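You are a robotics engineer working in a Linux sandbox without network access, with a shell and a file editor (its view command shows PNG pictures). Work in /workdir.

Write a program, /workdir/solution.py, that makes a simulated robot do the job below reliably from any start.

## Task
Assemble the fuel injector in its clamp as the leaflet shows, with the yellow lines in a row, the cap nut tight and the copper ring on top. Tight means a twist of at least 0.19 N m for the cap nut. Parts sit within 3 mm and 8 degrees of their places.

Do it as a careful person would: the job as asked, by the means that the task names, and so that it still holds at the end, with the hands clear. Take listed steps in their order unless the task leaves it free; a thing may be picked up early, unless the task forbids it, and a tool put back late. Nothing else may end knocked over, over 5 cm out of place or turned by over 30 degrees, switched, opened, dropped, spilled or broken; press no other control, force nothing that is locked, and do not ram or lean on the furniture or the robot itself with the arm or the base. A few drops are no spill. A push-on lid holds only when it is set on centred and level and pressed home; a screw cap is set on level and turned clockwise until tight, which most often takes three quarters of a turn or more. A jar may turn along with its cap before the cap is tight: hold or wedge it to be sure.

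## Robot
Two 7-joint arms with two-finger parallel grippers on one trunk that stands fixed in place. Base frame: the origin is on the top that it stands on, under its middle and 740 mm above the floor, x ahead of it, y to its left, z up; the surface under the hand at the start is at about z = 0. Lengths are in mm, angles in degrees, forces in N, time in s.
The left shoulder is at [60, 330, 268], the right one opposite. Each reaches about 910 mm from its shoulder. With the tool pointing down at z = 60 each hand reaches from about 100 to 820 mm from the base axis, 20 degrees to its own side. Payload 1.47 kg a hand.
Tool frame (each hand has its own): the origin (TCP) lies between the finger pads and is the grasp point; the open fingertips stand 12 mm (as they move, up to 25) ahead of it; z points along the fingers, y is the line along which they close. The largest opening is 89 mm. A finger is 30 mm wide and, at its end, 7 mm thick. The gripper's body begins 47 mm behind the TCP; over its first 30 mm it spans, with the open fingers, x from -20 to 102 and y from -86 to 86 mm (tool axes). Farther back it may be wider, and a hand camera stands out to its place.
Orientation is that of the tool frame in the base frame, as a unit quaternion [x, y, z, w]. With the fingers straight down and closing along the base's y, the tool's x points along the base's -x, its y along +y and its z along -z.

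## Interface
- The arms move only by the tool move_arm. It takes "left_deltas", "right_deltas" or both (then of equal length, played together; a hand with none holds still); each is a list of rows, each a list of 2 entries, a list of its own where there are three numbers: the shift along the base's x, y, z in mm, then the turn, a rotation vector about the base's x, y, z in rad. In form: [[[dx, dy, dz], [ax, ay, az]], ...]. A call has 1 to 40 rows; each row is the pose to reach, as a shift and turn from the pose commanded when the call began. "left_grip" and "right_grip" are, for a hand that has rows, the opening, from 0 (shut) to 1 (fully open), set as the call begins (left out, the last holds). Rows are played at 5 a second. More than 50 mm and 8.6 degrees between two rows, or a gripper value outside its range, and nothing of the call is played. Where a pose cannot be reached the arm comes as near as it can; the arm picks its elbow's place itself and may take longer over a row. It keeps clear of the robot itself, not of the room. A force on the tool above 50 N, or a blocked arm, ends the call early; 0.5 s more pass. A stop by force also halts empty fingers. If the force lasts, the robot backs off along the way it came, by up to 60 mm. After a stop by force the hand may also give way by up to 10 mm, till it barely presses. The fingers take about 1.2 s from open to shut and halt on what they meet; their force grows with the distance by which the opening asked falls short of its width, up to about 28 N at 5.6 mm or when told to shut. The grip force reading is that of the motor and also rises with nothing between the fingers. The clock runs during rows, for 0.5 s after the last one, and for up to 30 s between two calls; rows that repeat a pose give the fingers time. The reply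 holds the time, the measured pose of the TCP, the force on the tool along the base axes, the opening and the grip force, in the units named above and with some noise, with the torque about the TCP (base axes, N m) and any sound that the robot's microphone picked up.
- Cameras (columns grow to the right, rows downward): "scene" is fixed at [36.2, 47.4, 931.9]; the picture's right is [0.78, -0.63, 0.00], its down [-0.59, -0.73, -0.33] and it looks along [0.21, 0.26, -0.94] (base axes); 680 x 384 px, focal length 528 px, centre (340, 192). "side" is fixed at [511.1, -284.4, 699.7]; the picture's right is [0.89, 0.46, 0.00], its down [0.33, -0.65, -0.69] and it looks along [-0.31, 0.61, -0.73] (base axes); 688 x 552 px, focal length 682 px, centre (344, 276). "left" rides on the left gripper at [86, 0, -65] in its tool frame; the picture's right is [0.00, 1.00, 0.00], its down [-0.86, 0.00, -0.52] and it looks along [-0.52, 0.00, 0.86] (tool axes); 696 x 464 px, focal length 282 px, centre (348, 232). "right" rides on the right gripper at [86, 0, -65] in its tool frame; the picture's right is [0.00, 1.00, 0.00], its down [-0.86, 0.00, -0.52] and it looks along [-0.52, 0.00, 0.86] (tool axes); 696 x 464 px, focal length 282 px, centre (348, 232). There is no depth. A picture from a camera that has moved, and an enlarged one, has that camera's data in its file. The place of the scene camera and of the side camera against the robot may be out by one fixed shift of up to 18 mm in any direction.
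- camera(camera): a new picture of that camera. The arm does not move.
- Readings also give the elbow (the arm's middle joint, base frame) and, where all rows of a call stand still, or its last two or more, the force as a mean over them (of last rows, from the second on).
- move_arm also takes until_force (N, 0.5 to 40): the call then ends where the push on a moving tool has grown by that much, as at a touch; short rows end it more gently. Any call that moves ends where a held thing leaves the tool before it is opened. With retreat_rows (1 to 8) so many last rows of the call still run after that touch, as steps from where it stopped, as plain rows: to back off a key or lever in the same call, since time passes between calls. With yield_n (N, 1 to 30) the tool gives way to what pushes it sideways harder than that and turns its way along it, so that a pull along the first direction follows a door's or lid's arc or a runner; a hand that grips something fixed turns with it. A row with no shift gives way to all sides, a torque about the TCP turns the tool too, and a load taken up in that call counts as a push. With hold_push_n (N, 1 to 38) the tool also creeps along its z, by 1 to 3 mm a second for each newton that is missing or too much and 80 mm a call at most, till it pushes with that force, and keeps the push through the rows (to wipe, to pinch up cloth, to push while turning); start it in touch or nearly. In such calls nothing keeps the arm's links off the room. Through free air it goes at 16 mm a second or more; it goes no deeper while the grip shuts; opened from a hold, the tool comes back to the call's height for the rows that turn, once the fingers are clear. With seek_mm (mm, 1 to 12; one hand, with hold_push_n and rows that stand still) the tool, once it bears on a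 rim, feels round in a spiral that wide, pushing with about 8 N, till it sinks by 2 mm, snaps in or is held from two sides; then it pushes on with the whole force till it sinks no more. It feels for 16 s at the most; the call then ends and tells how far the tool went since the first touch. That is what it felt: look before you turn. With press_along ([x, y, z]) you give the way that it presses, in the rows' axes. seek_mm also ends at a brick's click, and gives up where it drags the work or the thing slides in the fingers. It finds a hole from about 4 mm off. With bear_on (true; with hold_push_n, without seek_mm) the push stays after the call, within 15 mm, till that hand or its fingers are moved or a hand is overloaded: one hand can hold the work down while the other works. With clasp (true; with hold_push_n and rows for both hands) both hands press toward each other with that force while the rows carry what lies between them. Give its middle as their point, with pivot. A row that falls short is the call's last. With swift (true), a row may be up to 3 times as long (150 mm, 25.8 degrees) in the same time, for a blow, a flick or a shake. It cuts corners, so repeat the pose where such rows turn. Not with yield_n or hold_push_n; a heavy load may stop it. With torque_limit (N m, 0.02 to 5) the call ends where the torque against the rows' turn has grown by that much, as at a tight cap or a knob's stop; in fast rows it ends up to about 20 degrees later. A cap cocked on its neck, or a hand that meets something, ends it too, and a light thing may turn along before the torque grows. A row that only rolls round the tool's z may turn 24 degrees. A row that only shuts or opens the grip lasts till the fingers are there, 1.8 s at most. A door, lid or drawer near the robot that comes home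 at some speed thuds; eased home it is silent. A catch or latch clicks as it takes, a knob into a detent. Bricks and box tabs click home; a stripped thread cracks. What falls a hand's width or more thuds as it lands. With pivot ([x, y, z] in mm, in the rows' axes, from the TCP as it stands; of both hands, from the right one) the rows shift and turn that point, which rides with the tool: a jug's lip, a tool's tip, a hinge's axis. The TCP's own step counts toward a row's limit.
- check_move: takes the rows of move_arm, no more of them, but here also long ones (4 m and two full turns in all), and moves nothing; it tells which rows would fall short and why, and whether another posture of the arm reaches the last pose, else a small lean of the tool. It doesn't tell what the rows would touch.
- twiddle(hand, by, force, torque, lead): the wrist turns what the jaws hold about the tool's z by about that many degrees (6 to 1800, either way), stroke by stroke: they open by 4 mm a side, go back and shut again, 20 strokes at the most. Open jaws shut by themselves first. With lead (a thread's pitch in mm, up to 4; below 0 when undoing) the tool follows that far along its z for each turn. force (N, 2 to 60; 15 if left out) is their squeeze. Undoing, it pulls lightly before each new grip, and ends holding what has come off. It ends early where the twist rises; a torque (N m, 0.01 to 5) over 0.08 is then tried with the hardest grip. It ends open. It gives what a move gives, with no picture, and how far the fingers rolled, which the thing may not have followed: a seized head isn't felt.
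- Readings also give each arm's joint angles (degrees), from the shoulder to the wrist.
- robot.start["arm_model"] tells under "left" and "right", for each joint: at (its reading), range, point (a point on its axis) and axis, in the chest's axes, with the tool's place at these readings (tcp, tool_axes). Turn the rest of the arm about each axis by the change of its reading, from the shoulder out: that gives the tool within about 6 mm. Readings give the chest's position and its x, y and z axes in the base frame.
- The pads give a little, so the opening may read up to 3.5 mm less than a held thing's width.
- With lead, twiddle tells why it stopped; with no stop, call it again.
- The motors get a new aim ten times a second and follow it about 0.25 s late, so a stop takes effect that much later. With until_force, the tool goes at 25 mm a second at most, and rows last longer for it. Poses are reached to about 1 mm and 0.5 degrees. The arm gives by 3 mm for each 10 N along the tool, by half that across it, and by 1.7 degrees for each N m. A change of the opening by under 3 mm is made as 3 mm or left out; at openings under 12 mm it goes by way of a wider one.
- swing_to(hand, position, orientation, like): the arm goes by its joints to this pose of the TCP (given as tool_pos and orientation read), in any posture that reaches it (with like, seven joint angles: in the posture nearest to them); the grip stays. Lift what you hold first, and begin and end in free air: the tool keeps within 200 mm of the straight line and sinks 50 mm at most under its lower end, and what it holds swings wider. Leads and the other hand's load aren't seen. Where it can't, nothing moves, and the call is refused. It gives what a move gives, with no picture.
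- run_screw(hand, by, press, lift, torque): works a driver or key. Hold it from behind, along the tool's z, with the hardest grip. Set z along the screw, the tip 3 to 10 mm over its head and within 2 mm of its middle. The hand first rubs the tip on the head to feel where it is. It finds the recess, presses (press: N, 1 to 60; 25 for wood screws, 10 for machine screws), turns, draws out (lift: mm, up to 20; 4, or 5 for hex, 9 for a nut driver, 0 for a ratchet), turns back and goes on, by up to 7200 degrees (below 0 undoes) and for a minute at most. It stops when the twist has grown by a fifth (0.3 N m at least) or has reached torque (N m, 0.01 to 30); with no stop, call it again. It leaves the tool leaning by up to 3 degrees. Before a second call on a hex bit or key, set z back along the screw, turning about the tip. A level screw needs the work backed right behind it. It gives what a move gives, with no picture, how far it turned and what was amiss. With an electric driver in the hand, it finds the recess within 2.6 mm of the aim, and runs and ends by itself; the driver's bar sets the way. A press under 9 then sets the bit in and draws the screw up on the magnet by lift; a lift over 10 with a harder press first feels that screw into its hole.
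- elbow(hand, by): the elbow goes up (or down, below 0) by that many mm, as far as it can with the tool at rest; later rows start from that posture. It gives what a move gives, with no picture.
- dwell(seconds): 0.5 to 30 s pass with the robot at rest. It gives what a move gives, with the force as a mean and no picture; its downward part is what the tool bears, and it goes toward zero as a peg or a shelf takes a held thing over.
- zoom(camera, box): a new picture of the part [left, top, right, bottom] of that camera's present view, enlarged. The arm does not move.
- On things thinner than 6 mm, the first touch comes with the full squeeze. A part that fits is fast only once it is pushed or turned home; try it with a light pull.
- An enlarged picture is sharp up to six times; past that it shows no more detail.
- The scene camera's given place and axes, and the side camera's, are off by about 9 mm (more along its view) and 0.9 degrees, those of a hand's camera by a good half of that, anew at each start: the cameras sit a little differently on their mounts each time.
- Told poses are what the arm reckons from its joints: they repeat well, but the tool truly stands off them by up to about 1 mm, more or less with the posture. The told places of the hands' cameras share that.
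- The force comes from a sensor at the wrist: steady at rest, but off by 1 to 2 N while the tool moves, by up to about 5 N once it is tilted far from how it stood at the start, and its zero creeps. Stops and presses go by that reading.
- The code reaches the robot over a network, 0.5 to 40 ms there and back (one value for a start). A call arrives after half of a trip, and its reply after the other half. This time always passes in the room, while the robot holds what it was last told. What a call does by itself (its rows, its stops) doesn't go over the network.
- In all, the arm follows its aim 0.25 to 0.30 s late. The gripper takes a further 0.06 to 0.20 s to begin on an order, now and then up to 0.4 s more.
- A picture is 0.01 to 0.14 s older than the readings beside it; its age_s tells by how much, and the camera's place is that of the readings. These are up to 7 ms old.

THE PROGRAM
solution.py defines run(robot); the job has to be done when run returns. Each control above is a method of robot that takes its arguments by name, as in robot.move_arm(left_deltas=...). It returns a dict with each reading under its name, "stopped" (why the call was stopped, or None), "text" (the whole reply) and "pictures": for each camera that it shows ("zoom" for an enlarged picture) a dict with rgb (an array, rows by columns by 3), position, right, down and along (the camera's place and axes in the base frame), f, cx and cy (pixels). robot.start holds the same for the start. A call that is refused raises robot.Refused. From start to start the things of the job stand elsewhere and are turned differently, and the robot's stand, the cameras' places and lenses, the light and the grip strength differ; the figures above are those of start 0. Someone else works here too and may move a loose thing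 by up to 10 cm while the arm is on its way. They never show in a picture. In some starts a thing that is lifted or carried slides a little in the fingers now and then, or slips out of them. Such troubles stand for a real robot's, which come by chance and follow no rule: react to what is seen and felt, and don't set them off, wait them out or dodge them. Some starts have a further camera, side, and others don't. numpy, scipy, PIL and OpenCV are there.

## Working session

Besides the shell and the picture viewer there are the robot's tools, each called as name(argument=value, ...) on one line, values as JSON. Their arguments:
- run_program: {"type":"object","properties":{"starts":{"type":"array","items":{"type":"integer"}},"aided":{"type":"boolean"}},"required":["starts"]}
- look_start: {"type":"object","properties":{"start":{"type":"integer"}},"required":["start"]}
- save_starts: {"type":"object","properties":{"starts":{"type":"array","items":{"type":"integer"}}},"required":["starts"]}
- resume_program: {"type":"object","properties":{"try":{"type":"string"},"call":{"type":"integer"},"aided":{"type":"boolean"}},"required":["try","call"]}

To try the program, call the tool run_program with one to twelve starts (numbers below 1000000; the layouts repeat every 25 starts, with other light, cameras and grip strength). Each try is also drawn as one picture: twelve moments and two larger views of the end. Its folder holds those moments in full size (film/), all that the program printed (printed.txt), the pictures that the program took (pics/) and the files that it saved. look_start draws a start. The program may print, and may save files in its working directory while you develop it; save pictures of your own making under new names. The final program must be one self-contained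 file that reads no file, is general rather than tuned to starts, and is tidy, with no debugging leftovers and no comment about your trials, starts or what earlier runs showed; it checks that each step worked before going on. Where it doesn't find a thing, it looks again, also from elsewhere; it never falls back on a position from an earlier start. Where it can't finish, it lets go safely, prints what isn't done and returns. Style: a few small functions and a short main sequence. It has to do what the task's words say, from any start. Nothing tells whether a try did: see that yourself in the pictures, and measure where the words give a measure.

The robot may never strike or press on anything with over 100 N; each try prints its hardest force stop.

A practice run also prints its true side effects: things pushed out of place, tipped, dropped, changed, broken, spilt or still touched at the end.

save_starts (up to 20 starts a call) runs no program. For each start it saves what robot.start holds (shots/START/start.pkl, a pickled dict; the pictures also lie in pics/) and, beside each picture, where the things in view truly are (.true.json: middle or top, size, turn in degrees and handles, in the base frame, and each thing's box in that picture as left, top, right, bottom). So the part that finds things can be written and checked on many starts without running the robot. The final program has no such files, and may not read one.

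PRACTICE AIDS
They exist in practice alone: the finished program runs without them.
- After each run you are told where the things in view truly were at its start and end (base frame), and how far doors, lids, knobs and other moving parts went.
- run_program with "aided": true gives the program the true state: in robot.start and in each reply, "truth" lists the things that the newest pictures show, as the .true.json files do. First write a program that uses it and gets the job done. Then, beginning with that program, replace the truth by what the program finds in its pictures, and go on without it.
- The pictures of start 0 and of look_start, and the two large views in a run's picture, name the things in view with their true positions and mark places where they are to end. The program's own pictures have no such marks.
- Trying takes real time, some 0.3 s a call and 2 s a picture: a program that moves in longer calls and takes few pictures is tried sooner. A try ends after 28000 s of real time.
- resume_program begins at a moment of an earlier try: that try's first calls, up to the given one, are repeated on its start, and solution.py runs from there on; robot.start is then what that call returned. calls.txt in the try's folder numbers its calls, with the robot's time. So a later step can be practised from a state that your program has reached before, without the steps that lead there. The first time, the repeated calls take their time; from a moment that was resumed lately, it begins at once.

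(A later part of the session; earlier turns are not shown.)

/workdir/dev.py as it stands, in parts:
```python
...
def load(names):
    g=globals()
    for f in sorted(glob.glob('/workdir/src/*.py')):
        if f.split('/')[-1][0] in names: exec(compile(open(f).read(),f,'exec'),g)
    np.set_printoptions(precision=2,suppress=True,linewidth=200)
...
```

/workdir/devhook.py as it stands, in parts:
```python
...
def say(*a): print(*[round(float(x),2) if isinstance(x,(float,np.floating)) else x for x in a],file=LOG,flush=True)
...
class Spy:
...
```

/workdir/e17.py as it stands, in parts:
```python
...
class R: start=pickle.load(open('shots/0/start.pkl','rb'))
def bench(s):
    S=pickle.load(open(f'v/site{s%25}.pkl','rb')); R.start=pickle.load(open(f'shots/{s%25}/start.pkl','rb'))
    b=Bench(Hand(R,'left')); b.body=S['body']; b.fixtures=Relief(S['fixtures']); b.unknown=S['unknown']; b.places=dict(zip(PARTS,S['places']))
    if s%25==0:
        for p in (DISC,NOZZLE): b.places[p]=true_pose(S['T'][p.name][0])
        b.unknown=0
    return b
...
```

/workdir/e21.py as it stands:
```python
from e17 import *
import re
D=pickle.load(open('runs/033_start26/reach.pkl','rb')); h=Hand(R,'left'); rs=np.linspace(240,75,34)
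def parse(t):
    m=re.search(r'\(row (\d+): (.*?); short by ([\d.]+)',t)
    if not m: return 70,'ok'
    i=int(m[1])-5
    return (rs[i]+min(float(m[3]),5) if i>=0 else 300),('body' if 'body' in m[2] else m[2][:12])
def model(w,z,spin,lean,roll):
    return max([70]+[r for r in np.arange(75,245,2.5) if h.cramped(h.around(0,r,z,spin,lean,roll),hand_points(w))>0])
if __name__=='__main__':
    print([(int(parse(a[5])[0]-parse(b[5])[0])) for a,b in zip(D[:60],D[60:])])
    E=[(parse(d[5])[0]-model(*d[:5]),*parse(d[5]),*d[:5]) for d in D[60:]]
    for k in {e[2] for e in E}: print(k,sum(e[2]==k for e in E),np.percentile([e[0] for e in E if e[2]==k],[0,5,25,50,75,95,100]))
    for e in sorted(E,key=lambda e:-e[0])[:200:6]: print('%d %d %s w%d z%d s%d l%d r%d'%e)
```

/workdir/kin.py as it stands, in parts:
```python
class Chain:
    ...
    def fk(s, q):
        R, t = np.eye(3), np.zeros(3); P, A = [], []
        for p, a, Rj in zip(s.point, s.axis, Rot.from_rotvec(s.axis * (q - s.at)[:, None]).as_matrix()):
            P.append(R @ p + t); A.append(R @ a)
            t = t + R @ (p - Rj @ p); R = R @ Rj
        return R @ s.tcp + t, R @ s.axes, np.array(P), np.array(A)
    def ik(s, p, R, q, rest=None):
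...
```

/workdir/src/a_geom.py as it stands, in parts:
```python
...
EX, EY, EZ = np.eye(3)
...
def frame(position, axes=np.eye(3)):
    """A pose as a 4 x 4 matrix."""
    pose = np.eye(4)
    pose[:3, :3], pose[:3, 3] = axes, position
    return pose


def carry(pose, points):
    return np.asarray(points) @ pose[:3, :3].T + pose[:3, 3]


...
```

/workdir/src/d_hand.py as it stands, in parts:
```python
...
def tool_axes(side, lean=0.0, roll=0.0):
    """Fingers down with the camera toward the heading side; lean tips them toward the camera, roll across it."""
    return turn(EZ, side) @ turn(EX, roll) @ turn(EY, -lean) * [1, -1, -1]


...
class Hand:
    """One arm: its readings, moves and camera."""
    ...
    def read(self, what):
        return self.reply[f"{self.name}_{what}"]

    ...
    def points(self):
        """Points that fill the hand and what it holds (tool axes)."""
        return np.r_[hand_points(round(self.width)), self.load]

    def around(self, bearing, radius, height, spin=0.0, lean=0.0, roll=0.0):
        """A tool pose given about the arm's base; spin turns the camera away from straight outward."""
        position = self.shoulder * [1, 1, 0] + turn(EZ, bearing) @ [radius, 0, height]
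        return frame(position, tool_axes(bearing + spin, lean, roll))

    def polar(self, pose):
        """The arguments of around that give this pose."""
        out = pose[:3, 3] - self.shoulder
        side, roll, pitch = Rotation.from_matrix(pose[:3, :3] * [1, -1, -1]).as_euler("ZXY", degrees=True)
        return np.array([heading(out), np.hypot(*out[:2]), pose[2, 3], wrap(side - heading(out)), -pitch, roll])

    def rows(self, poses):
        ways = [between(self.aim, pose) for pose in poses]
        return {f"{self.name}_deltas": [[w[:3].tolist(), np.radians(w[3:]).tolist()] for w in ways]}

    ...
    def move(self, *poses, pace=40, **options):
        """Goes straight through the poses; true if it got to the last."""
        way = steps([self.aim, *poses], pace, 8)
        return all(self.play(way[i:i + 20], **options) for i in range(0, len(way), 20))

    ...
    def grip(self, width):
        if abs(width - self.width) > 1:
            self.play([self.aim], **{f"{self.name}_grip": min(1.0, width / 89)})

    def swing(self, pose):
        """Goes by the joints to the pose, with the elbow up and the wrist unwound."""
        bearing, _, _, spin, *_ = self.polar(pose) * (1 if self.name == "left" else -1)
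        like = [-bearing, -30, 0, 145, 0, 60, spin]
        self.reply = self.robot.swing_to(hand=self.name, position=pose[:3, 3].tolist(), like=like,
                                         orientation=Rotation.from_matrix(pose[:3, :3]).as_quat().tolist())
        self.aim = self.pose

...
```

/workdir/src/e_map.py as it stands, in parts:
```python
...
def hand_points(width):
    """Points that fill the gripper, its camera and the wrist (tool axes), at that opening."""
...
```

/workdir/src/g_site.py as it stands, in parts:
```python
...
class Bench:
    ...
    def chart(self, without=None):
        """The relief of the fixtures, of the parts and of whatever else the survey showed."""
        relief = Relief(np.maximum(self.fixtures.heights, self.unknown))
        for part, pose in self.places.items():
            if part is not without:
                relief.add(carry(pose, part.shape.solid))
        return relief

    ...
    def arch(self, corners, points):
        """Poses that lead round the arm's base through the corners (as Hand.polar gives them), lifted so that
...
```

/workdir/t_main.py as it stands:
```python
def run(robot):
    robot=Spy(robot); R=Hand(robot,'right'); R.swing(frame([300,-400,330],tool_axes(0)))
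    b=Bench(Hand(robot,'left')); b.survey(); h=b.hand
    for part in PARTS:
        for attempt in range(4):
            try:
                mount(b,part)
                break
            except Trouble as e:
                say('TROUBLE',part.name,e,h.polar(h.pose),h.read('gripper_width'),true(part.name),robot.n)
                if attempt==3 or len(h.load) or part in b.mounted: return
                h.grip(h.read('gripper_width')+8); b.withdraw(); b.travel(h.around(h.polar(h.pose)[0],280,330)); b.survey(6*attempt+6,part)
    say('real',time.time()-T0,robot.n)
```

```bash
cd /workdir && X=seek ./ev 26 28 30 32; ./lg 150 32 | cut -c1-140 | head -40
```

```text
== 26: 1 1 1 1 1 1 1 1 1 1 real 750.02 574
 SLID 180 dowel pin [ 0.8 0.3 -3.5] tilt 1 z 127.8
 SLID 181 dowel pin [-0.3 -0.1 -1.9] tilt 1 z 125.9
 SLID 263 dowel pin [ 0. 0. -1.9] tilt 0 z 128.0
TROUBLE stop disc it is no longer where it was [ 49.3 232.4 48.2 24.6 -0.3 0. ] 47.7 T217 565 6 t0 y20 292
TROUBLE cap nut the arm did not get there [ 17.9 134.3 89.3 -85.4 9. -14.7] 50.9 T181 364 22 t90 y23 447
 RELAID T204 76 22 t90 y13
== 28: 1 1 1 1 1 1 1 
TROUBLE spring the arm did not get there [ 23.5 175.2 168. -44.6 -0.1 0.3] 87.3 T208 394 73 t0 y84 108
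 SLID 209 dowel pin [ 0. 0.3 -2.6] tilt -1 z 126.7
 SLID 256 dowel pin [ 1. 0. -2.] tilt 0 z 127.2
TROUBLE nozzle the arm did not get there [113.2 107.8 102.2 9. -17.9 0. ] 26.3 T25 418 30 t0 y137 372
TROUBLE nozzle the arm did not get there [-33.6 412.3 72.4 14.8 -25. -0.1] 18.1 T396 105 51 t1 y-7 542
== 30: 1 1 1 1 1 1 1 1 
 SLID 193 dowel pin [ 0.1 -0.1 -3.7] tilt 0 z 129.7
 SLID 272 dowel pin [-0.4 -0.2 -2.2] tilt 0 z 127.3
TROUBLE cap nut the arm did not get there [ -76.6 302.1 87.5 -145.3 27.2 0.1] 51.8 T126 46 22 t90 y48 420
TROUBLE cap nut the arm did not get there [ -76. 298.9 89.1 -146. 26.8 0.1] 51.2 T125 46 22 t90 y48 464
TROUBLE cap nut the arm did not get there [ -76.2 299.7 87.6 -145.5 27.2 -0.2] 51.2 T125 45 22 t90 y48 508
TROUBLE cap nut the arm did not get there [ -76. 300.9 87.7 -145.5 26.9 -0.1] 51.2 T125 43 22 t90 y48 558
== 32: 
TROUBLE spacer sleeve the arm did not get there [ 42. 297.8 56.3 -28.1 0.1 0.1] 23.9 T268 526 8 t90 y-76 56
TROUBLE spacer sleeve the arm did not get there [ 42. 296.7 55.7 -28.6 -0.2 0.1] 23.9 T269 526 8 t90 y-76 101
TROUBLE spacer sleeve the arm did not get there [ 42.1 296.8 56.3 -29.6 0. 0.2] 23.9 T267 526 8 t90 y-77 150
TROUBLE spacer sleeve the arm did not get there [ 42.1 296.2 56.4 -29.2 -0.1 0. ] 23.7 T266 526 8 t90 y-77 198
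body [241.9 369.2 100.4] -166.17 0.96 [ 3.9 1.9 -4.2 -0.7 0.3 -0.1]
locate spacer sleeve [268.4 526. 7.8] 0.0 [0.26 0.72 0.75 0.33] T268 526 8 t90 y-75
 hover 0.95 [0. 0.1] [ 42. 297.5 29.4 -28.3 -0. 0. ] [51.9 90. 0. ] 39.67
 gripped 16.1 [ 0.2 0. -0. 0. 0.1 -0. ] [0.1 0.2 0.2] 46
 check [ 7. 172. 125. 52. 90. -0.] row 4: the arm would meet the robots body; short by 3.0 mm
 check [ 7. 172. 125. 52. 90. -0.] row 8: joint 4 at its end 1 is at the shoulder; short by 
TROUBLE spacer sleeve the arm did not get there [ 42. 297.8 56.3 -28.1 0.1 0.1] 23.9 T268 526 8 t90 y-76 56
locate spacer sleeve [268.3 526. 7.8] 0.0 [0.26 0.78 0.79 0.33] T268 526 8 t90 y-76
 hover 0.91 [-0.3 0. ] [ 42. 297.4 29.4 -28.7 -0. 0. ] [51.9 90. 0. ] 39.69
 gripped 16.1 [-0.3 -0. -0.1 0. -0.2 -0. ] [-0.1 0.3 0] 90
 check [ 7. 172. 124. 52. 90. 0.] row 5: the arm would meet the robots body; short by 17.0 m
 check [ 7. 172. 124. 52. 90. 0.] row 8: joint 4 at its end 1 is at the shoulder; short by 
TROUBLE spacer sleeve the arm did not get there [ 42. 296.7 55.7 -28.6 -0.2 0.1] 23.9 T269 526 8 t90 y-76 101
locate spacer sleeve [268.4 526.3 7.8] 0.0 [0.29 0.74 0.75 0.35] T269 526 8 t90 y-76
 hover 0.95 [ 0.1 -0. ] [ 42. 297.7 29.4 -29.3 -0. 0. ] [51.9 90. 0. ] 39.7
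 gripped 16.1 [ 0.3 -0. 0.1 -0. -0. -0. ] [0 0.6 -0.2] 138
 check [ 7. 172. 125. 52. 90. 0.] row 5: the arm would meet the robots body; short by 18.0 m
 check [ 7. 172. 125. 52. 90. 0.] row 7: the arm would meet the robots body; short by 9.0 mm
TROUBLE spacer sleeve the arm did not get there [ 42.1 296.8 56.3 -29.6 0. 0.2] 23.9 T267 526 8 t90 y-77 150
locate spacer sleeve [267.2 526. 7.8] 0.0 [0.31 0.8 0.8 0.31] T267 526 8 t90 y-77
 hover 0.99 [ 0. -0.1] [ 42.1 296.5 26.8 -29.4 -0. 0. ] [51.2 90. 0. ] 48.52
 gripped 16.1 [ 0.6 -0. -0.4 -0. -0.1 0. ] [0 0.4 -0.2] 187
 check [ 7. 173. 125. 51. 90. 0.] row 5: the arm would meet the robots body; short by 18.0 m
 check [ 7. 173. 125. 51. 90. 0.] row 8: joint 4 at its end 1 is at the shoulder; short by 
TROUBLE spacer sleeve the arm did not get there [ 42.1 296.2 56.4 -29.2 -0.1 0. ] 23.7 T266 526 8 t90 y-77 198
```

```bash
cd /workdir && ./lg 140 28 | tail -22; echo; ./lg 140 30 | grep -A30 "locate cap" | head -30; ./lg 900 26 | grep "text"
```

```text
 check [-35. 404. 52. -59. -27. 0.] row 22: joint 2 7 at its end 1 is at the shoulder; short
 check [-35. 407. 52. -29. -36. 0.] row 21: joint 2 7 at its end 1 is at the shoulder; short
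 check [-35. 407. 52. -29. -36. 0.] row 23: joint 2 7 at its end 1 is at the shoulder; short
 check [-34. 413. 51. -15. -18. 0.] row 23: joint 2 7 at its end 1 is at the shoulder; short
 check [-34. 413. 51. -15. -18. 0.] row 25: joint 2 7 at its end 1 is at the shoulder; short
 check [123. 105. 50. 59. -45. 0.] row 6: the arm would meet the robots body; short by 13.0 m
 check [123. 105. 50. 59. -45. 0.] row 19: the arm would meet the robots body; short by 19.0 
 check [114. 98. 51. 53. -36. 0.] row 7: the arm would meet the robots body; short by 10.0 m
 check [114. 98. 51. 53. -36. 0.] row 21: the arm would meet the robots body; short by 17.0 
 check [-34. 408. 52. -0. -27. 0.] row 25: the arm would meet the robots body; short by 43.0 
 check [-34. 408. 52. -0. -27. 0.] row 27: the arm would meet the robots body; short by 44.0 
 check [-34. 410. 51. -15. -45. 0.] row 23: joint 2 7 at its end 1 is at the shoulder; short
 check [-34. 410. 51. -15. -45. 0.] row 25: joint 2 7 at its end 1 is at the shoulder; short
 check [ -35. 399. 52. -104. -36. 0.] row 16: joint 2 7 at its end 1 is at the shoulder; short
 check [ -35. 399. 52. -104. -36. 0.] row 18: joint 2 7 at its end 1 is at the shoulder; short
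 check [-34. 408. 52. -15. -36. 0.] row 23: joint 2 7 at its end 1 is at the shoulder; short
 check [-34. 408. 52. -15. -36. 0.] row 25: joint 2 7 at its end 1 is at the shoulder; short
 check [-34. 413. 51. -0. -18. 0.] row 25: the arm would meet the robots body; short by 42.0 
 check [-34. 413. 51. -0. -18. 0.] row 27: the arm would meet the robots body; short by 42.0 
 hover 0.69 [-0.4 -0.1] [112.6 102.9 51.1 9.4 -27. 0. ] [ 14.7 -27. 0. ] 90.42
 gripped 18.1 [ 0.6 -0. 0. -0. 0.4 -0. ] [-0.3 0.4 0.6] 536
TROUBLE nozzle the arm did not get there [-33.6 412.3 72.4 14.8 -25. -0.1] 18.1 T396 105 51 t1 y-7 542

locate cap nut [122.6 42.5 21.8] 0.0 [0.16 0.11 0.5 0.53 0.11] T123 43 22 t90 y48
 hover 0.69 [0.6 0. ] [ -76.7 301.8 31.3 -144.8 27. 0. ] [ 1.6 -63. 0. ] 30.81
 gripped 44.5 [-0.3 -0. -0.6 -0. 0.6 0. ] [0.4 0.5 0.8] 408
 check [ 33. 145. 209. 2. -62. 0.] row 28: joint 2 7 at its end 1 is at the shoulder; short
 check [ 33. 145. 209. 2. -62. 0.] row 16: joint 2 7 at its end 1 is at the shoulder; short
TROUBLE cap nut the arm did not get there [ -76.6 302.1 87.5 -145.3 27.2 0.1] 51.8 T126 46 22 t90 y48 420
locate cap nut [125.7 45.7 21.8] 0.0 [0.14 0.1 0.49 0.51 0.14] T126 46 22 t90 y48
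 hover 0.7 [ 0.6 -0.2] [ -76. 299.4 31.3 -145.8 27. 0. ] [ 1.6 -63. 0. ] 30.96
 gripped 43.5 [ 0.3 0. -0.6 -0. -0. 0. ] [0 0.3 0.5] 454
 check [ 33. 145. 208. 2. -63. -0.] row 27: joint 2 7 at its end 1 is at the shoulder; short
 check [ 33. 145. 208. 2. -63. -0.] row 15: joint 2 7 at its end 1 is at the shoulder; short
TROUBLE cap nut the arm did not get there [ -76. 298.9 89.1 -146. 26.8 0.1] 51.2 T125 46 22 t90 y48 464
locate cap nut [124.7 45.3 21.8] 0.0 [0.16 0.11 0.46 0.45 0.14] T125 46 22 t90 y48
 hover 0.7 [0.6 0.2] [ -76.1 300. 31.3 -145.8 27. 0. ] [ 1.6 -63. 0. ] 30.95
 gripped 43.5 [ 0.2 0. 0.2 -0. 0.3 -0. ] [-0.2 0.8 1.5] 499
 check [ 33. 144. 208. 2. -63. 0.] row 27: joint 2 7 at its end 1 is at the shoulder; short
 check [ 33. 144. 208. 2. -63. 0.] row 15: joint 2 7 at its end 1 is at the shoulder; short
TROUBLE cap nut the arm did not get there [ -76.2 299.7 87.6 -145.5 27.2 -0.2] 51.2 T125 45 22 t90 y48 508
locate cap nut [124.7 44.4 21.8] 0.0 [0.16 0.1 0.41 0.5 0.13] T125 45 22 t90 y48
 hover 0.71 [0.6 0.1] [ -76.2 300.5 31.3 -145.5 27. 0. ] [ 1.6 -63. 0. ] 30.9
 gripped 43.5 [ 0.6 -0. 0.8 0. -0.1 -0. ] [-0.4 0.7 0.8] 546
 check [ 33. 144. 207. 2. -63. 0.] row 27: joint 2 7 at its end 1 is at the shoulder; short
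 check [ 33. 144. 207. 2. -63. 0.] row 15: joint 2 7 at its end 1 is at the shoulder; short
TROUBLE cap nut the arm did not get there [ -76. 300.9 87.7 -145.5 26.9 -0.1] 51.2 T125 43 22 t90 y48 558
 text t: 757.5 | left_tool_pos: [268.9 328.3 131.5] | left_orientation: [0.351 0.936 -0.002 0.001] | left_contact_force: [0.1 0.3 -0.1] | left_mean force: [0.16 0.33 -0.45] | left_torque: [-0.06 0.03 0] | left_gripper_width: 66.6 | left_grasp_force: 0.1 | left_joint angles: [54.6 -80.5 -53.6 168.6 -52.5 87.2 -175.6] | left_elbow: [-70.1 586 346.9] | right_tool_pos: [300.1 -399.7 329.7] | right_orientation: [1 0 0.002 0] | right_contact_force: [-0.4 0.8 -0.2] | right_mean force: [-0.42 0.8 -0.22] | right_torque: [-0.11 -0.05 -0.01] | right_gripper_width: 89.0 | right_grasp_force: 0.0 | right_joint angles: [-15.8 -45.4 -0.3 137.5 -0.1 87.7 -16] | right_elbow: [-105 -283 511.1] | chest position: [0 -0.1 267.9] | chest axes: [[1 0 0] [0 1 0] [0 0 1]] | head pan tilt: [36.1 59] | fingers rolled: 1120.0 | strokes: 7
 text t: 796.3 | left_tool_pos: [268.9 328 129.4] | left_orientation: [-0.442 0.897 -0.002 -0.003] | left_contact_force: [0 0.4 0.1] | left_mean force: [0.13 0.37 0.1] | left_torque: [-0.07 0.01 -0.01] | left_gripper_width: 66.6 | left_grasp_force: 0.0 | left_joint angles: [29.4 -58.9 -33 172.1 -30.4 65.5 -103.1] | left_elbow: [-124.9 467 457] | right_tool_pos: [300.1 -399.8 329.7] | right_orientation: [1 0 0.002 0] | right_contact_force: [-0.3 0.9 -0.2] | right_mean force: [-0.32 0.96 -0.19] | right_torque: [-0.13 -0.04 -0.01] | right_gripper_width: 89.0 | right_grasp_force: 0.1 | right_joint angles: [-15.8 -45.4 -0.3 137.5 -0.1 87.7 -16] | right_elbow: [-105 -283 511.1] | chest position: [0 -0.1 267.9] | chest axes: [[1 0 0] [0 1 0] [0 0 1]] | head pan tilt: [36.1 59]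 | fingers rolled: 305.0 | strokes: 4 | stopped: the twist at the wrist rose to the torque asked for
```

```bash
cd /workdir && cat > e25.py <<'E'
from e17 import *
Rot=Rotation; exec(open('kin.py').read())
np.set_printoptions(precision=0)
def show(s,a,b_,bow=False):
    b=bench(s); h=b.hand; C=Chain(R.start,'left'); b.relief=b.chart(); h.load=np.array([[0,0,25.]])
    a=np.array(a,float); b_=np.array(b_,float); cs=[a,b_]
    if bow: cs=[a,*[np.r_[e[0],max(e[1],240),e[2:]] for e in cs],b_]
    P=b.arch(cs,h.points()); q=np.radians([-a[0],-30,0,145,0,60,a[3]])
    for i,p in enumerate(P):
        q,ok=C.ik(p[:3,3],p[:3,:3],q)
        if i%4==0 or i==len(P)-1: print(i,h.polar(p),np.degrees(q),ok)
show(5,[-76.6,302,50,-145,27,0],[33,145,209,2,-62,0])
show(7,[42,297,45,-28,0,0],[7,172,125,52,90,0])
E
python e25.py
```

```text
0 [ -77.  302.   84. -145.   27.    0.] [  69.    1.   -0.  141.   13.   63. -162.] True
4 [ -65.  285.   88. -129.   17.    0.] [  57.  -12.   -0.  154.   15.   52. -148.] True
8 [ -53.  268.   99. -113.    8.    0.] [  48.  -25.    0.  164.   10.   45. -125.] True
12 [-41. 251.  99. -97.  -2.   0.] [ 42. -33.   0. 170.  -3.  43. -94.] True
16 [-29. 234.  99. -81. -11.   0.] [ 37. -35.   0. 170. -15.  48. -63.] True
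20 [-17. 217.  99. -66. -21.   0.] [ 32. -29.   0. 166. -19.  58. -38.] True
24 [ -6. 200.  99. -50. -31.   0.] [ 23. -19.  -0. 160. -17.  67. -22.] True
28 [  6. 183. 127. -34. -40.   0.] [  9. -14.  -0. 151. -12.  81. -12.] True
32 [ 18. 166. 163. -18. -50.   0.] [ -8.  -9.  -0. 144.  -6.  95.  -6.] True
36 [ 30. 149. 209.  -2. -60.   0.] [-29.  -7.  -0. 138.  -1. 109.  -1.] True
37 [ 33. 145. 209.   2. -62.   0.] [-34.  -6.  -0. 138.   1. 110.   1.] True
0 [ 42. 297.  98. -28.  -0.   0.] [-42. -21.  -0. 162.   0.  39. -28.] True
4 [ 31. 259. 108.  -3.  28.   0.] [ -31. -114.   11.  179.   13.   69.   -7.] False
8 [ 20. 220. 158.  21.  55.   0.] [-173. -114.  -67.  179.   -9.  176. -117.] False
12 [ 10. 182. 230.  46.  83.   0.] [-173.  -92.  -87.  164.  -14.  164. -105.] False
13 [  7. 172. 230.  52.  90.   0.] [-173.  -79.  -90.  161.  -24.  159. -119.] False
```

```bash
cd /workdir && cp t.py t_main.py && cat > t.py <<'E'
def run(robot):
    np.set_printoptions(precision=0)
    robot=Spy(robot); R=Hand(robot,'right'); R.swing(frame([300,-400,330],tool_axes(0)))
    h=Hand(robot,'left'); h.grip(44)
    def J(t): say(t,h.polar(h.pose),np.array(h.read('joint angles')),h.reply['t'])
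    a=np.array([-76.6,302,140,-145,27,0]); b=np.array([-10,200,140,-45,-31,0])
    h.swing(h.around(-76,300,300)); J('s0'); h.move(*[h.around(-76,300,300-160*t,-145*t,27*t) for t in np.linspace(0,1,25)]); J('m')
    h.move(h.aim); J('m'); h.move(h.aim); J('m')
    h.swing(h.around(*a)); J('s1')
    for t in np.linspace(0,1,9)[1:]:
        h.move(*[h.around(*(a+(b-a)*(t-d))) for d in (.08,.04,0)]); J('m')
    h.swing(h.around(*b)); J('s2'); h.swing(h.around(*a)); J('s3')
    h.swing(h.around(-40,300,200)); J('s4');  h.swing(h.around(-60,300,200)); J('s5'); h.swing(h.around(-60,140,200)); J('s6')
    for s in (45,90,0,-90,0): h.move(h.around(-60,140,200,s)); J('m')
    for p in ([33,145,209,2,-62,0],[7,172,125,52,90,0],[7,172,125,-120,90,0],[0,100,100,0,0,0],[0,300,100,170,0,0]):
        say(robot.check_move(**h.rows([h.around(*p)]))['text'])
E
./mk
```

```text
(no output)
```

run_program(starts=[30], aided=true)

```text
start 30: the program ran to its end; ended at 52 s after 31 calls; force stops 0; side effects: none; picture: runs/035_start30/film.png
truly, at the start (base frame, mm): spacer sleeve middle [75.0, 696.0, 7.0], turned -85.0 degrees; spring middle [57.0, 435.0, 16.0], turned 147.0 degrees; thrust piece middle [258.0, 457.0, 10.0], turned 166.0 degrees; dowel pin middle [177.0, 601.0, 19.0], turned -97.0 degrees; dowel pin middle [171.0, 551.0, 19.0], turned -97.0 degrees; stop disc middle [333.0, 237.0, 6.0], turned -160.0 degrees; nozzle needle middle [183.0, 650.0, 31.0], turned -97.0 degrees; nozzle middle [155.0, 279.0, 30.0], turned -86.0 degrees; copper ring middle [247.0, 199.0, 18.0], turned -104.0 degrees; cap nut middle [123.0, 43.0, 22.0], turned 48.0 degrees; corroded disc middle [339.0, -35.0, 37.0], turned -85.0 degrees; valve bonnet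 middle [226.0, -4.0, 23.0], turned -85.0 degrees; ring peg middle [247.0, 199.0, 11.0], turned -104.0 degrees; parts holder middle [205.0, 597.0, 14.0], turned -97.0 degrees; new disc middle [227.0, -139.0, 37.0], turned -85.0 degrees; valve leaflet middle [523.0, -291.0, 133.0], turned -85.0 degrees
truly, at the end (base frame, mm): spacer sleeve middle [75.0, 696.0, 7.0], turned -85.0 degrees; spring middle [57.0, 435.0, 16.0], turned 147.0 degrees; thrust piece middle [258.0, 457.0, 10.0], turned 166.0 degrees; dowel pin middle [177.0, 601.0, 19.0], turned -97.0 degrees; dowel pin middle [171.0, 551.0, 19.0], turned -97.0 degrees; stop disc middle [333.0, 237.0, 6.0], turned -160.0 degrees; nozzle needle middle [183.0, 650.0, 31.0], turned -97.0 degrees; nozzle middle [155.0, 279.0, 30.0], turned -86.0 degrees; copper ring middle [247.0, 199.0, 18.0], turned -104.0 degrees; cap nut middle [123.0, 43.0, 22.0], turned 48.0 degrees; ring peg middle [247.0, 199.0, 11.0], turned -104.0 degrees; valve bonnet middle [226.0, -4.0, 23.0], turned -85.0 degrees; scrap tray middle [267.0, -517.0, 15.0], turned -85.0 degrees; valve leaflet middle [523.0, -291.0, 133.0], turned -85.0 degrees; corroded disc middle [339.0, -35.0, 37.0], turned -85.0 degrees; new disc middle [227.0, -139.0, 37.0], turned -85.0 degrees
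```

```bash
cd /workdir && cp t_main.py t.py; ./lg 330 30 | sed 's/\. / /g'
```

```text
s0 [-76 300 300 0 0 0.] [ 74 -36 2 137 1 79 -1.] 9.0
m [ -76 300 141 -145 27 -0.] [ 122 -10 -54 138 5 72 -153.] 15.2
m [ -76 300 141 -145 27 -0.] [ 122 -11 -54 138 5 72 -153.] 15.9
m [ -76 300 141 -145 27 -0.] [ 122 -11 -54 138 5 72 -152.] 16.7
s1 [ -77 302 140 -145 27 0.] [ 81 -6 -13 138 11 72 -159.] 18.3
m [ -68 289 139 -133 20 -0.] [ 75 -16 -15 148 9 64 -145.] 19.4
m [ -60 276 140 -120 13 -0.] [ 67 -26 -14 156 5 57 -128.] 20.6
m [ -52 265 140 -107 5 -0.] [ 57 -34 -9 162 -0 54 -109.] 21.8
m [-43 251 140 -95 -2 -0.] [ 48 -40 -3 166 -5 54 -90.] 22.9
m [-35 239 140 -83 -9 -0.] [ 39 -41 3 167 -8 57 -71.] 24.1
m [-27 226 140 -70 -16 -0.] [ 31 -38 8 164 -10 62 -54.] 25.2
m [-18 213 140 -57 -24 -0.] [ 23 -32 11 160 -11 69 -38.] 26.4
m [-10 201 140 -45 -31 -0.] [ 16 -24 10 155 -11 76 -25.] 27.6
s2 [-10 200 140 -45 -31 -0.] [ 11 -25 15 156 -10 75 -27.] 28.4
s3 [ -77 302 140 -145 27 0.] [ 78 -6 -10 138 11 72 -159.] 31.9
s4 [-40 300 200 0 0 -0.] [ 34 -33 5 151 3 62 -3.] 35.7
s5 [-60 300 200 0 -0 0.] [ 63 -32 -2 151 -2 61 2.] 37.0
s6 [-60 139 200 -0 0 -0.] [ 61 -80 -1 170 -1 90 1.] 38.7
m [-60 141 200 45 -0 -0.] [ 46 -81 10 170 10 91 32.] 40.5
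m [-60 141 200 90 -0 0.] [ 38 -82 15 170 15 92 70.] 42.5
m [-60 141 200 -0 -0 -0.] [ 67 -79 -5 170 -5 90 6.] 45.5
m [-60 141 201 -90 0 -0.] [ 66 -79 -4 170 -4 90 -86.] 49.1
m [-60 140 200 0 -0 0.] [ 36 -82 17 169 16 93 -21.] 52.0
every row is in reach
left hand would fall short: row 1 row 1: the arm would meet the robots body; short by 167.0 mm and 122.0 degrees; another posture of the arm reaches the last pose
left hand would fall short: row 1 row 1: the arm would meet the robots body; short by 168.0 mm and 90.0 degrees; another posture of the arm reaches the last pose
left hand would fall short: row 1 row 1: the arm would meet the robots body; short by 129.0 mm and 48.0 degrees; no clear posture reaches the last pose from here
every row is in reach
```

```bash
cd /workdir
cat > e26.py <<'E'
from e21 import *
Rot=Rotation; exec(open('kin.py').read())
C=Chain(R.start,'left')
def follow(q,p):
    for i in range(12):
        t,Rt,P,A=C.fk(q); e=np.r_[(p[:3,3]-t)/300,Rot.from_matrix(p[:3,:3]@Rt.T).as_rotvec()]
        if np.linalg.norm(e)<2e-3: break
        J=np.vstack([np.cross(A,t-P).T/300,A.T]); dq=J.T@np.linalg.solve(J@J.T+1e-4*np.eye(6),e); q=q+dq*min(1,.15/np.abs(dq).max())
    return q
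p=h.around(0,300,250); q0=C.ik(p[:3,3],p[:3,:3],np.radians([0,-30,0,145,0,60,0]))[0]; out=[]
for w,z,spin,lean,roll,t in D:
    r,why=parse(t)
    if r>250 or r<72: continue
    q=q0
    for p in [h.around(0,300,250+(z-250)*t,spin*t,lean*t,roll*t) for t in np.arange(1,9)/8]+[h.around(0,x,z,spin,lean,roll) for x in np.linspace(270,r,6)]: q=follow(q,p)
    out.append((w,z,spin,lean,roll,r,why,q,p))
pickle.dump(out,open('v/reachq.pkl','wb'))
E
python e26.py; cat > e27.py <<'E'
from e21 import *
Rot=Rotation; exec(open('kin.py').read()); C=Chain(R.start,'left')
import matplotlib; matplotlib.use('Agg'); import matplotlib.pyplot as plt
E
python -c "import matplotlib" ; cat > e27.py <<'E'
from e21 import *
Rot=Rotation; exec(open('kin.py').read()); C=Chain(R.start,'left'); np.set_printoptions(precision=0)
O=pickle.load(open('v/reachq.pkl','rb')); F=[]
for w,z,spin,lean,roll,r,why,q,p in O:
    _,_,P,A=C.fk(q); hp=hand_points(w); X=carry(p,hp)-h.shoulder
    up=A[2]*np.sign(A[2]@(P[2]-h.shoulder))
    seg=lambda d,L:np.linalg.norm(X-np.clip(X@d,0,L)[:,None]*d,axis=1)
    d1=seg(-EZ,268); d2=seg(up,290); i=d1.argmin()
    F.append((why=='body',w,d1.min(),d2.min(),*np.degrees(q[[1,3,4,5]]),*hp[i],X[i,2]+268,spin,lean))
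F=np.array(F); B=F[F[:,0]>0]
print('joint-limited j4',np.percentile(F[F[:,0]==0][:,5],[5,25,50,75,95]),'d1',np.percentile(F[F[:,0]==0][:,2],[0,5,25]))
for name,m in (('finger',B[:,10]>-34),('link',(B[:,10]<=-34)&(B[:,10]>-135)&(B[:,8]<35)),('cam',(B[:,10]>-105)&(B[:,8]>=35)),('wrist',(B[:,10]<=-135)|(B[:,10]<=-105)&(B[:,8]>=35))):
    for w in (20,89):
        b=B[m&(B[:,1]==w)]
        if len(b): print(name,w,len(b),'d1',np.percentile(b[:,2],[0,5,25,50,75,95,100]),'j4',np.percentile(b[:,5],[5,50,95]))
print(B[B[:,2]>75][::9,1:].round().astype(int))
E
python e27.py
```

```text
joint-limited j4 [185. 187. 188. 189. 190.] d1 [61. 68. 82.]
finger 20 103 d1 [54. 57. 64. 73. 82. 84. 84.] j4 [142. 159. 176.]
finger 89 11 d1 [50. 51. 55. 58. 67. 77. 78.] j4 [145. 155. 171.]
link 20 339 d1 [ 50.  55.  60.  65.  72. 112. 131.] j4 [160. 177. 188.]
link 89 21 d1 [ 39.  46.  57.  62.  69.  78. 100.] j4 [162. 179. 187.]
cam 20 22 d1 [ 57.  58.  62.  64.  70. 116. 127.] j4 [166. 178. 187.]
cam 89 1 d1 [63. 63. 63. 63. 63. 63. 63.] j4 [175. 175. 175.]
wrist 20 40 d1 [ 17.  36.  58.  77. 125. 132. 135.] j4 [184. 190. 200.]
wrist 89 4 d1 [ 69.  71.  80.  95. 111. 123. 125.] j4 [185. 189. 196.]
[[  89  125  125  -48  188   -2   27  -25   45 -260  304  -41   21]
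 [  20  125  125  -48  188   -2   27  -25   45 -260  304  -41   21]
 [  20  118  131  -39  186   -5   15  -22   52 -130  107  -52   42]
 [  20  119  140  -36  187   -1   30  -57    0  -78  104   -2   -1]
 [  20   76  178  -41  168   -2   56  -15   62  -58   70  -62   70]
 [  20   83  243   34  137   -8   86  -15   17   25   33  -19  -77]
 [  20   80  167  -20  173   -2   50   -5  -62  -35   68   87   36]
 [  20   88  126  -38  187  -11   32  -15   62  -70   68  -61   41]
 [  20  118  137  -37  188    0   29  -57    0  -78  103   -1    0]
 [  20  128  134  -24  182  -65   27   30   52 -130  127 -122  -27]
 [  20   82  175   25  138    4  100  -15  -14   25  107    8  -83]
 [  20   77  117  -32  171  -10   77  -15   62  -35  136  -57  -39]
 [  20   96  116  -52  188   -3   50  -57   25  -78  122  -38    4]
 [  20   98  123  -51  188    7   47  -57  -25  -78  127   31   -5]
 [  20   79  100  -34  162   -9   80    9   25   17   97 -126   53]
 [  20   84  145  -23  175   11   59  -15  -17   25   32   45  -33]]Traceback (most recent call last):
  File "<string>", line 1, in <module>
    import matplotlib
ModuleNotFoundError: No module named 'matplotlib'
```

```bash
cd /workdir && cat > e27.py <<'E'
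from e21 import *
np.set_printoptions(precision=0)
O=pickle.load(open('v/reachq.pkl','rb')); A=O; O=[o for o in O if o[6]=='body' and np.degrees(o[7][3])<179]
def gaps(x,O):
    P=np.array([o[8] for o in O]); W=np.array([o[0] for o in O])
    G=[]
    for cx,cy,cz,r,k in x.reshape(-1,5):
        g=[]
        for s in (1,-1):
            c=np.c_[np.full(len(W),cx),s*(cy+k*W/100),np.full(len(W),cz)]
            X=np.einsum('nij,nj->ni',P[:,:3,:3],c)+P[:,:3,3]-h.shoulder; X[:,2]=np.maximum(X[:,2],0)
            g.append(np.linalg.norm(X,axis=1)-r)
        G.append(np.minimum(*g))
    return np.array(G)
x0=np.array([[0,10,0,85,30],[0,45,-50,80,30],[0,20,-100,100,0],[90,0,-70,85,0],[0,0,-170,105,0]],float).ravel()
rng=np.random.default_rng(0); best=min((least_squares(lambda x:np.r_[gaps(x,O).min(0),.03*(x-x0)],x0+rng.normal(0,8,len(x0)),loss='soft_l1',f_scale=2) for _ in range(12)),key=lambda s:s.cost)
x=best.x; G=gaps(x,O); print(len(O),x.reshape(-1,5),np.bincount(G.argmin(0)),np.percentile(G.min(0),[0,2,10,50,90,98,100]),np.percentile(gaps(x,A).min(0),[0,2,10]))
for o,g in zip(O,G.min(0)):
    if abs(g)>6: print(np.array(o[:6]),round(g))
E
python e27.py
```

```text
327 [[   1.   10.   17.   89.   19.]
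 [   2.   38.  -55.   87.   29.]
 [ -10.   -1. -106.  116.    5.]
 [ 103.   -4.  -79.   75.   -1.]
 [  24.   27. -178.  119.   -4.]] [170  97  42  12   6] [-23. -18. -10.   0.   9.  13.  18.] [-24. -18.  -8.]
[ 89. 180. -35. -78.   0.  94.] -23
[ 89. 180. 109.   7.  -0. 135.] -7
[ 89. 180. 149.  41.   9.  95.] -17
[ 89. 180. -17. -31.   2.  84.] -17
[ 89.  45. -80.  51. -14. 150.] 9
[ 89.  45.  64. -37. -26. 134.] 16
[ 89. 240. -94.  15.   0. 135.] -9
[ 89.  70. -34. -19. -25. 119.] 12
[ 89. 240. -56. -72.   0. 110.] -11
[ 89.  25.  52. -13.  28. 130.] 16
[ 20. 180. -35. -78.   0. 100.] -11
[ 20. 180. 109.   7.  -0. 115.] -10
[ 20. 180. 149.  41.   9.  95.] -12
[ 20. 240.  70. -82.  29.  90.] -17
[ 20.  45. -80.  51. -14. 138.] 17
[ 20. 240.  67. -63. -26.  90.] -12
[ 20.  70. -34. -19. -25. 115.] 12
[ 20. 240. -56. -72.   0.  94.] -15
[ 20.  45.  65.  68.  -0. 155.] 11
[ 20. 240. -68. -51.   0.  95.] -11
[  20.  180. -127.    9.   -0.  119.] 7
[ 20. 240.   9. -19.   0.  85.] -10
[ 20. 240.  22. -30.  -0.  89.] -12
[ 20. 240. -28.  -8.   0.  88.] -8
[ 20. 240.  10. -57. -29.  85.] -19
[ 20. 100.  -8. -48.  -0. 109.] 7
[ 20.  70.  13. -31.  -0. 110.] 11
[ 20. 240. -36. -65.   0.  90.] -19
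[ 20.  45. -11. -62.   0. 115.] 10
[ 20. 180. -76.  13.   0. 125.] -7
[ 20. 240. -64. -83.  -0. 100.] -8
[ 20. 180.  71.  15.   1. 125.] -7
[ 20.  45. -62.  70. -18. 150.] 12
[ 20. 100. -20. -35.   0. 114.] 12
[ 20. 240.  18. -13.  16.  85.] -11
[ 20.  45. -36. -29.   0. 114.] 11
[ 20.  70. -11. -42.   9. 114.] 12
[ 20.  45.  40. -36.   0. 115.] 10
[ 20.  25. -19. -77.   1. 115.] 6
[ 20. 180.  98.  -1.   0. 120.] -11
[ 20. 240. -31. -20.  -0.  90.] -10
[ 20. 240.   9. -18.  -5.  85.] -10
[  20.   70. -109.  -66.    0.  153.] 14
[ 20. 100.  -0. -22.  -4. 105.] 11
[ 20. 240.  37. -20.   0.  89.] -12
[ 20. 240.  16. -19.  11.  85.] -12
[ 20.  25.  87.  36.  18. 129.] 18
[ 20. 180.  -3. -52.  -0.  95.] -7
[ 20.  25. 129. -30.  28. 130.] 12
[ 20.  25. -60.  84.  -0. 159.] 10
[ 20. 240. -71. -11. -25.  94.] -14
[ 20. 240. -12. -32.   0.  85.] -14
[ 20.  25. -98.  -9. -29. 118.] 9
[ 20. 240.  70. -79. -10.  90.] -16
[ 20. 100.  60. -42. -28. 108.] 9
[ 20.  45.  56.  83.  -0. 160.] 9
[ 20. 240.  43. -18.  -0.  94.] -7
[ 20. 240. -75. -72. -17. 100.] -7
[ 20. 100.  23. -28.   0. 113.] 12
[ 20. 180.  40. -29.  22.  98.] -8
[ 20. 240.  40. -42.  28.  89.] -20
[ 20. 240.  83. -15.  29.  89.] -21
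[ 20. 100.   5. -30.  17. 109.] 12
[ 20. 240. -56. -22.  -0.  95.] -8
[ 20.  70. -12. -33.  -0. 110.] 10
[ 20. 180.  51. -69.  -0.  98.] -12
[ 20.  70. -20. -62.   3. 115.] 8
[ 20. 180. 108.   9.  -7. 120.] -9
[ 20. 100.  49. -34.   0. 114.] 9
[ 20. 180. -45. -57.  -0.  99.] -10
[ 20. 240.  -9. -29.  -0.  85.] -12
[ 20. 100.   1. -21. -29. 105.] 11
[ 20.  70. -55. -19. -22. 115.] 8
[ 20. 100.  47. -48. -26. 110.] 7
[ 20.  45.  25. -38.   0. 115.] 11
[ 20.  45. -28. -28.   0. 110.] 8
[ 20. 180.  61.  17.   0. 125.] -6
[ 20. 240.  16. -12.  -8.  85.] -9
[ 20.  25. -22. -57.  12.  99.] -7
[ 20. 240.  47. -15.  -0.  95.] -6
[ 20. 240. -20. -37. -21.  85.] -18
[ 20.  45. 144.  18.  29. 115.] 10
[  20.  100. -106.   19.  -16.  114.] 6
[ 20.  70.  71.  56.   1. 155.] 17
[ 20.  70.  54. -14.  19. 114.] 8
[  20.   25. -122.   -6.  -28.  115.] 10
[ 20. 240. -65. -38.  -0.  95.] -11
[ 20.  70. -16. -26.  -8. 110.] 11
[ 20. 240.  13. -50.  11.  93.] -11
[ 20. 100.  32. -42.   0. 114.] 9
[ 20. 100.  20. -41.  -0. 114.] 11
[ 20.  45.  47. -31.  -1. 113.] 9
[ 20.  70.  55. -25.  23. 115.] 7
[ 20. 100. -31. -22.   0. 110.] 9
[ 20.  45.  30. -26.   0. 110.] 9
[ 20.  45. -14. -33.   0. 110.] 10
[ 20. 240.  15. -24.   0.  88.] -10
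[ 20.  70. -57.  84.   0. 160.] 9
[ 20. 240. -28. -58.  -0.  89.] -19
[ 20. 180. -31.  -9.  -7. 110.] 8
[ 20. 240.  43. -34.  -0.  85.] -20
[ 20.  45. -63.  64. -10. 154.] 14
[ 20.  45.   9. -28.   0. 108.] 11
[ 20. 180.  93.   4.   9. 110.] -11
[ 20. 240.  29. -35.   0.  89.] -14
[ 20. 240. -63. -32.   0.  95.] -10
[ 20. 135.  62. -40.  -0. 100.] -6
[ 20.  45.  45. -33.  -0. 114.] 9
[ 20.  45. -27. -37.   0. 115.] 11
[ 20. 240.  -2. -15. -28.  85.] -7
[ 20. 240.  26. -19.   0.  89.] -10
```

```bash
cd /workdir && cat > e27.py <<'E'
from e21 import *
np.set_printoptions(precision=0)
O=pickle.load(open('v/reachq.pkl','rb')); A=O; O=[o for o in O if o[6]=='body' and np.degrees(o[7][3])<179]
Z=[0,30,70,110,150,190,260]
def gaps(x,O):
    P=np.array([o[8] for o in O]); W=np.array([o[0] for o in O])
    G=[]
    for cx,cy,cz,r,k in x[7:].reshape(-1,5):
        g=[]
        for s in (1,-1):
            c=np.c_[np.full(len(W),cx),s*(cy+k*W/100),np.full(len(W),cz)]
            X=np.einsum('nij,nj->ni',P[:,:3,:3],c)+P[:,:3,3]
            g.append(np.linalg.norm((X-h.shoulder)[:,:2],axis=1)-r-np.interp(X[:,2],Z,x[:7]))
        G.append(np.minimum(*g))
    return np.array(G)
x0=np.r_[[60]*7,np.array([[0,10,15,25,25],[0,38,-55,25,25],[0,0,-100,55,0],[100,0,-75,15,0]],float).ravel()]
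rng=np.random.default_rng(0); best=min((least_squares(lambda x:np.r_[gaps(x,O).min(0),.08*(x-x0)],x0+rng.normal(0,6,len(x0)),loss='soft_l1',f_scale=2) for _ in range(12)),key=lambda s:s.cost)
x=best.x; G=gaps(x,O); print(len(O),x[:7],x[7:].reshape(-1,5),np.bincount(G.argmin(0)),np.percentile(G.min(0),[0,2,10,50,90,98,100]),np.percentile(gaps(x,A).min(0),[0,2,10]))
print([(np.array(o[:6]).round().tolist(),round(g)) for o,g in zip(O,G.min(0)) if g>5][:8])
E
python e27.py
```

```text
327 [48. 70. 72. 62. 59. 52. 51.] [[ -3.   6.  16.  26.  29.]
 [  1.  39. -46.  31.  23.]
 [  8.  -1. -75.  68.   7.]
 [111.   6. -83.  18.   4.]] [139  90  88  10] [-22. -12.  -5.  -0.   7.  14.  55.] [-22.  -8.  -3.]
[([89.0, 180.0, -0.0, 5.0, -5.0, 133.0], 16), ([89.0, 240.0, 70.0, -82.0, 29.0, 115.0], 7), ([89.0, 240.0, 67.0, -63.0, -26.0, 114.0], 6), ([89.0, 180.0, 8.0, 4.0, 0.0, 133.0], 16), ([89.0, 240.0, 69.0, -36.0, 0.0, 120.0], 7), ([89.0, 25.0, 52.0, -13.0, 28.0, 130.0], 5), ([20.0, 180.0, -0.0, 5.0, -5.0, 133.0], 16), ([20.0, 180.0, 8.0, 4.0, 0.0, 133.0], 17)]
```

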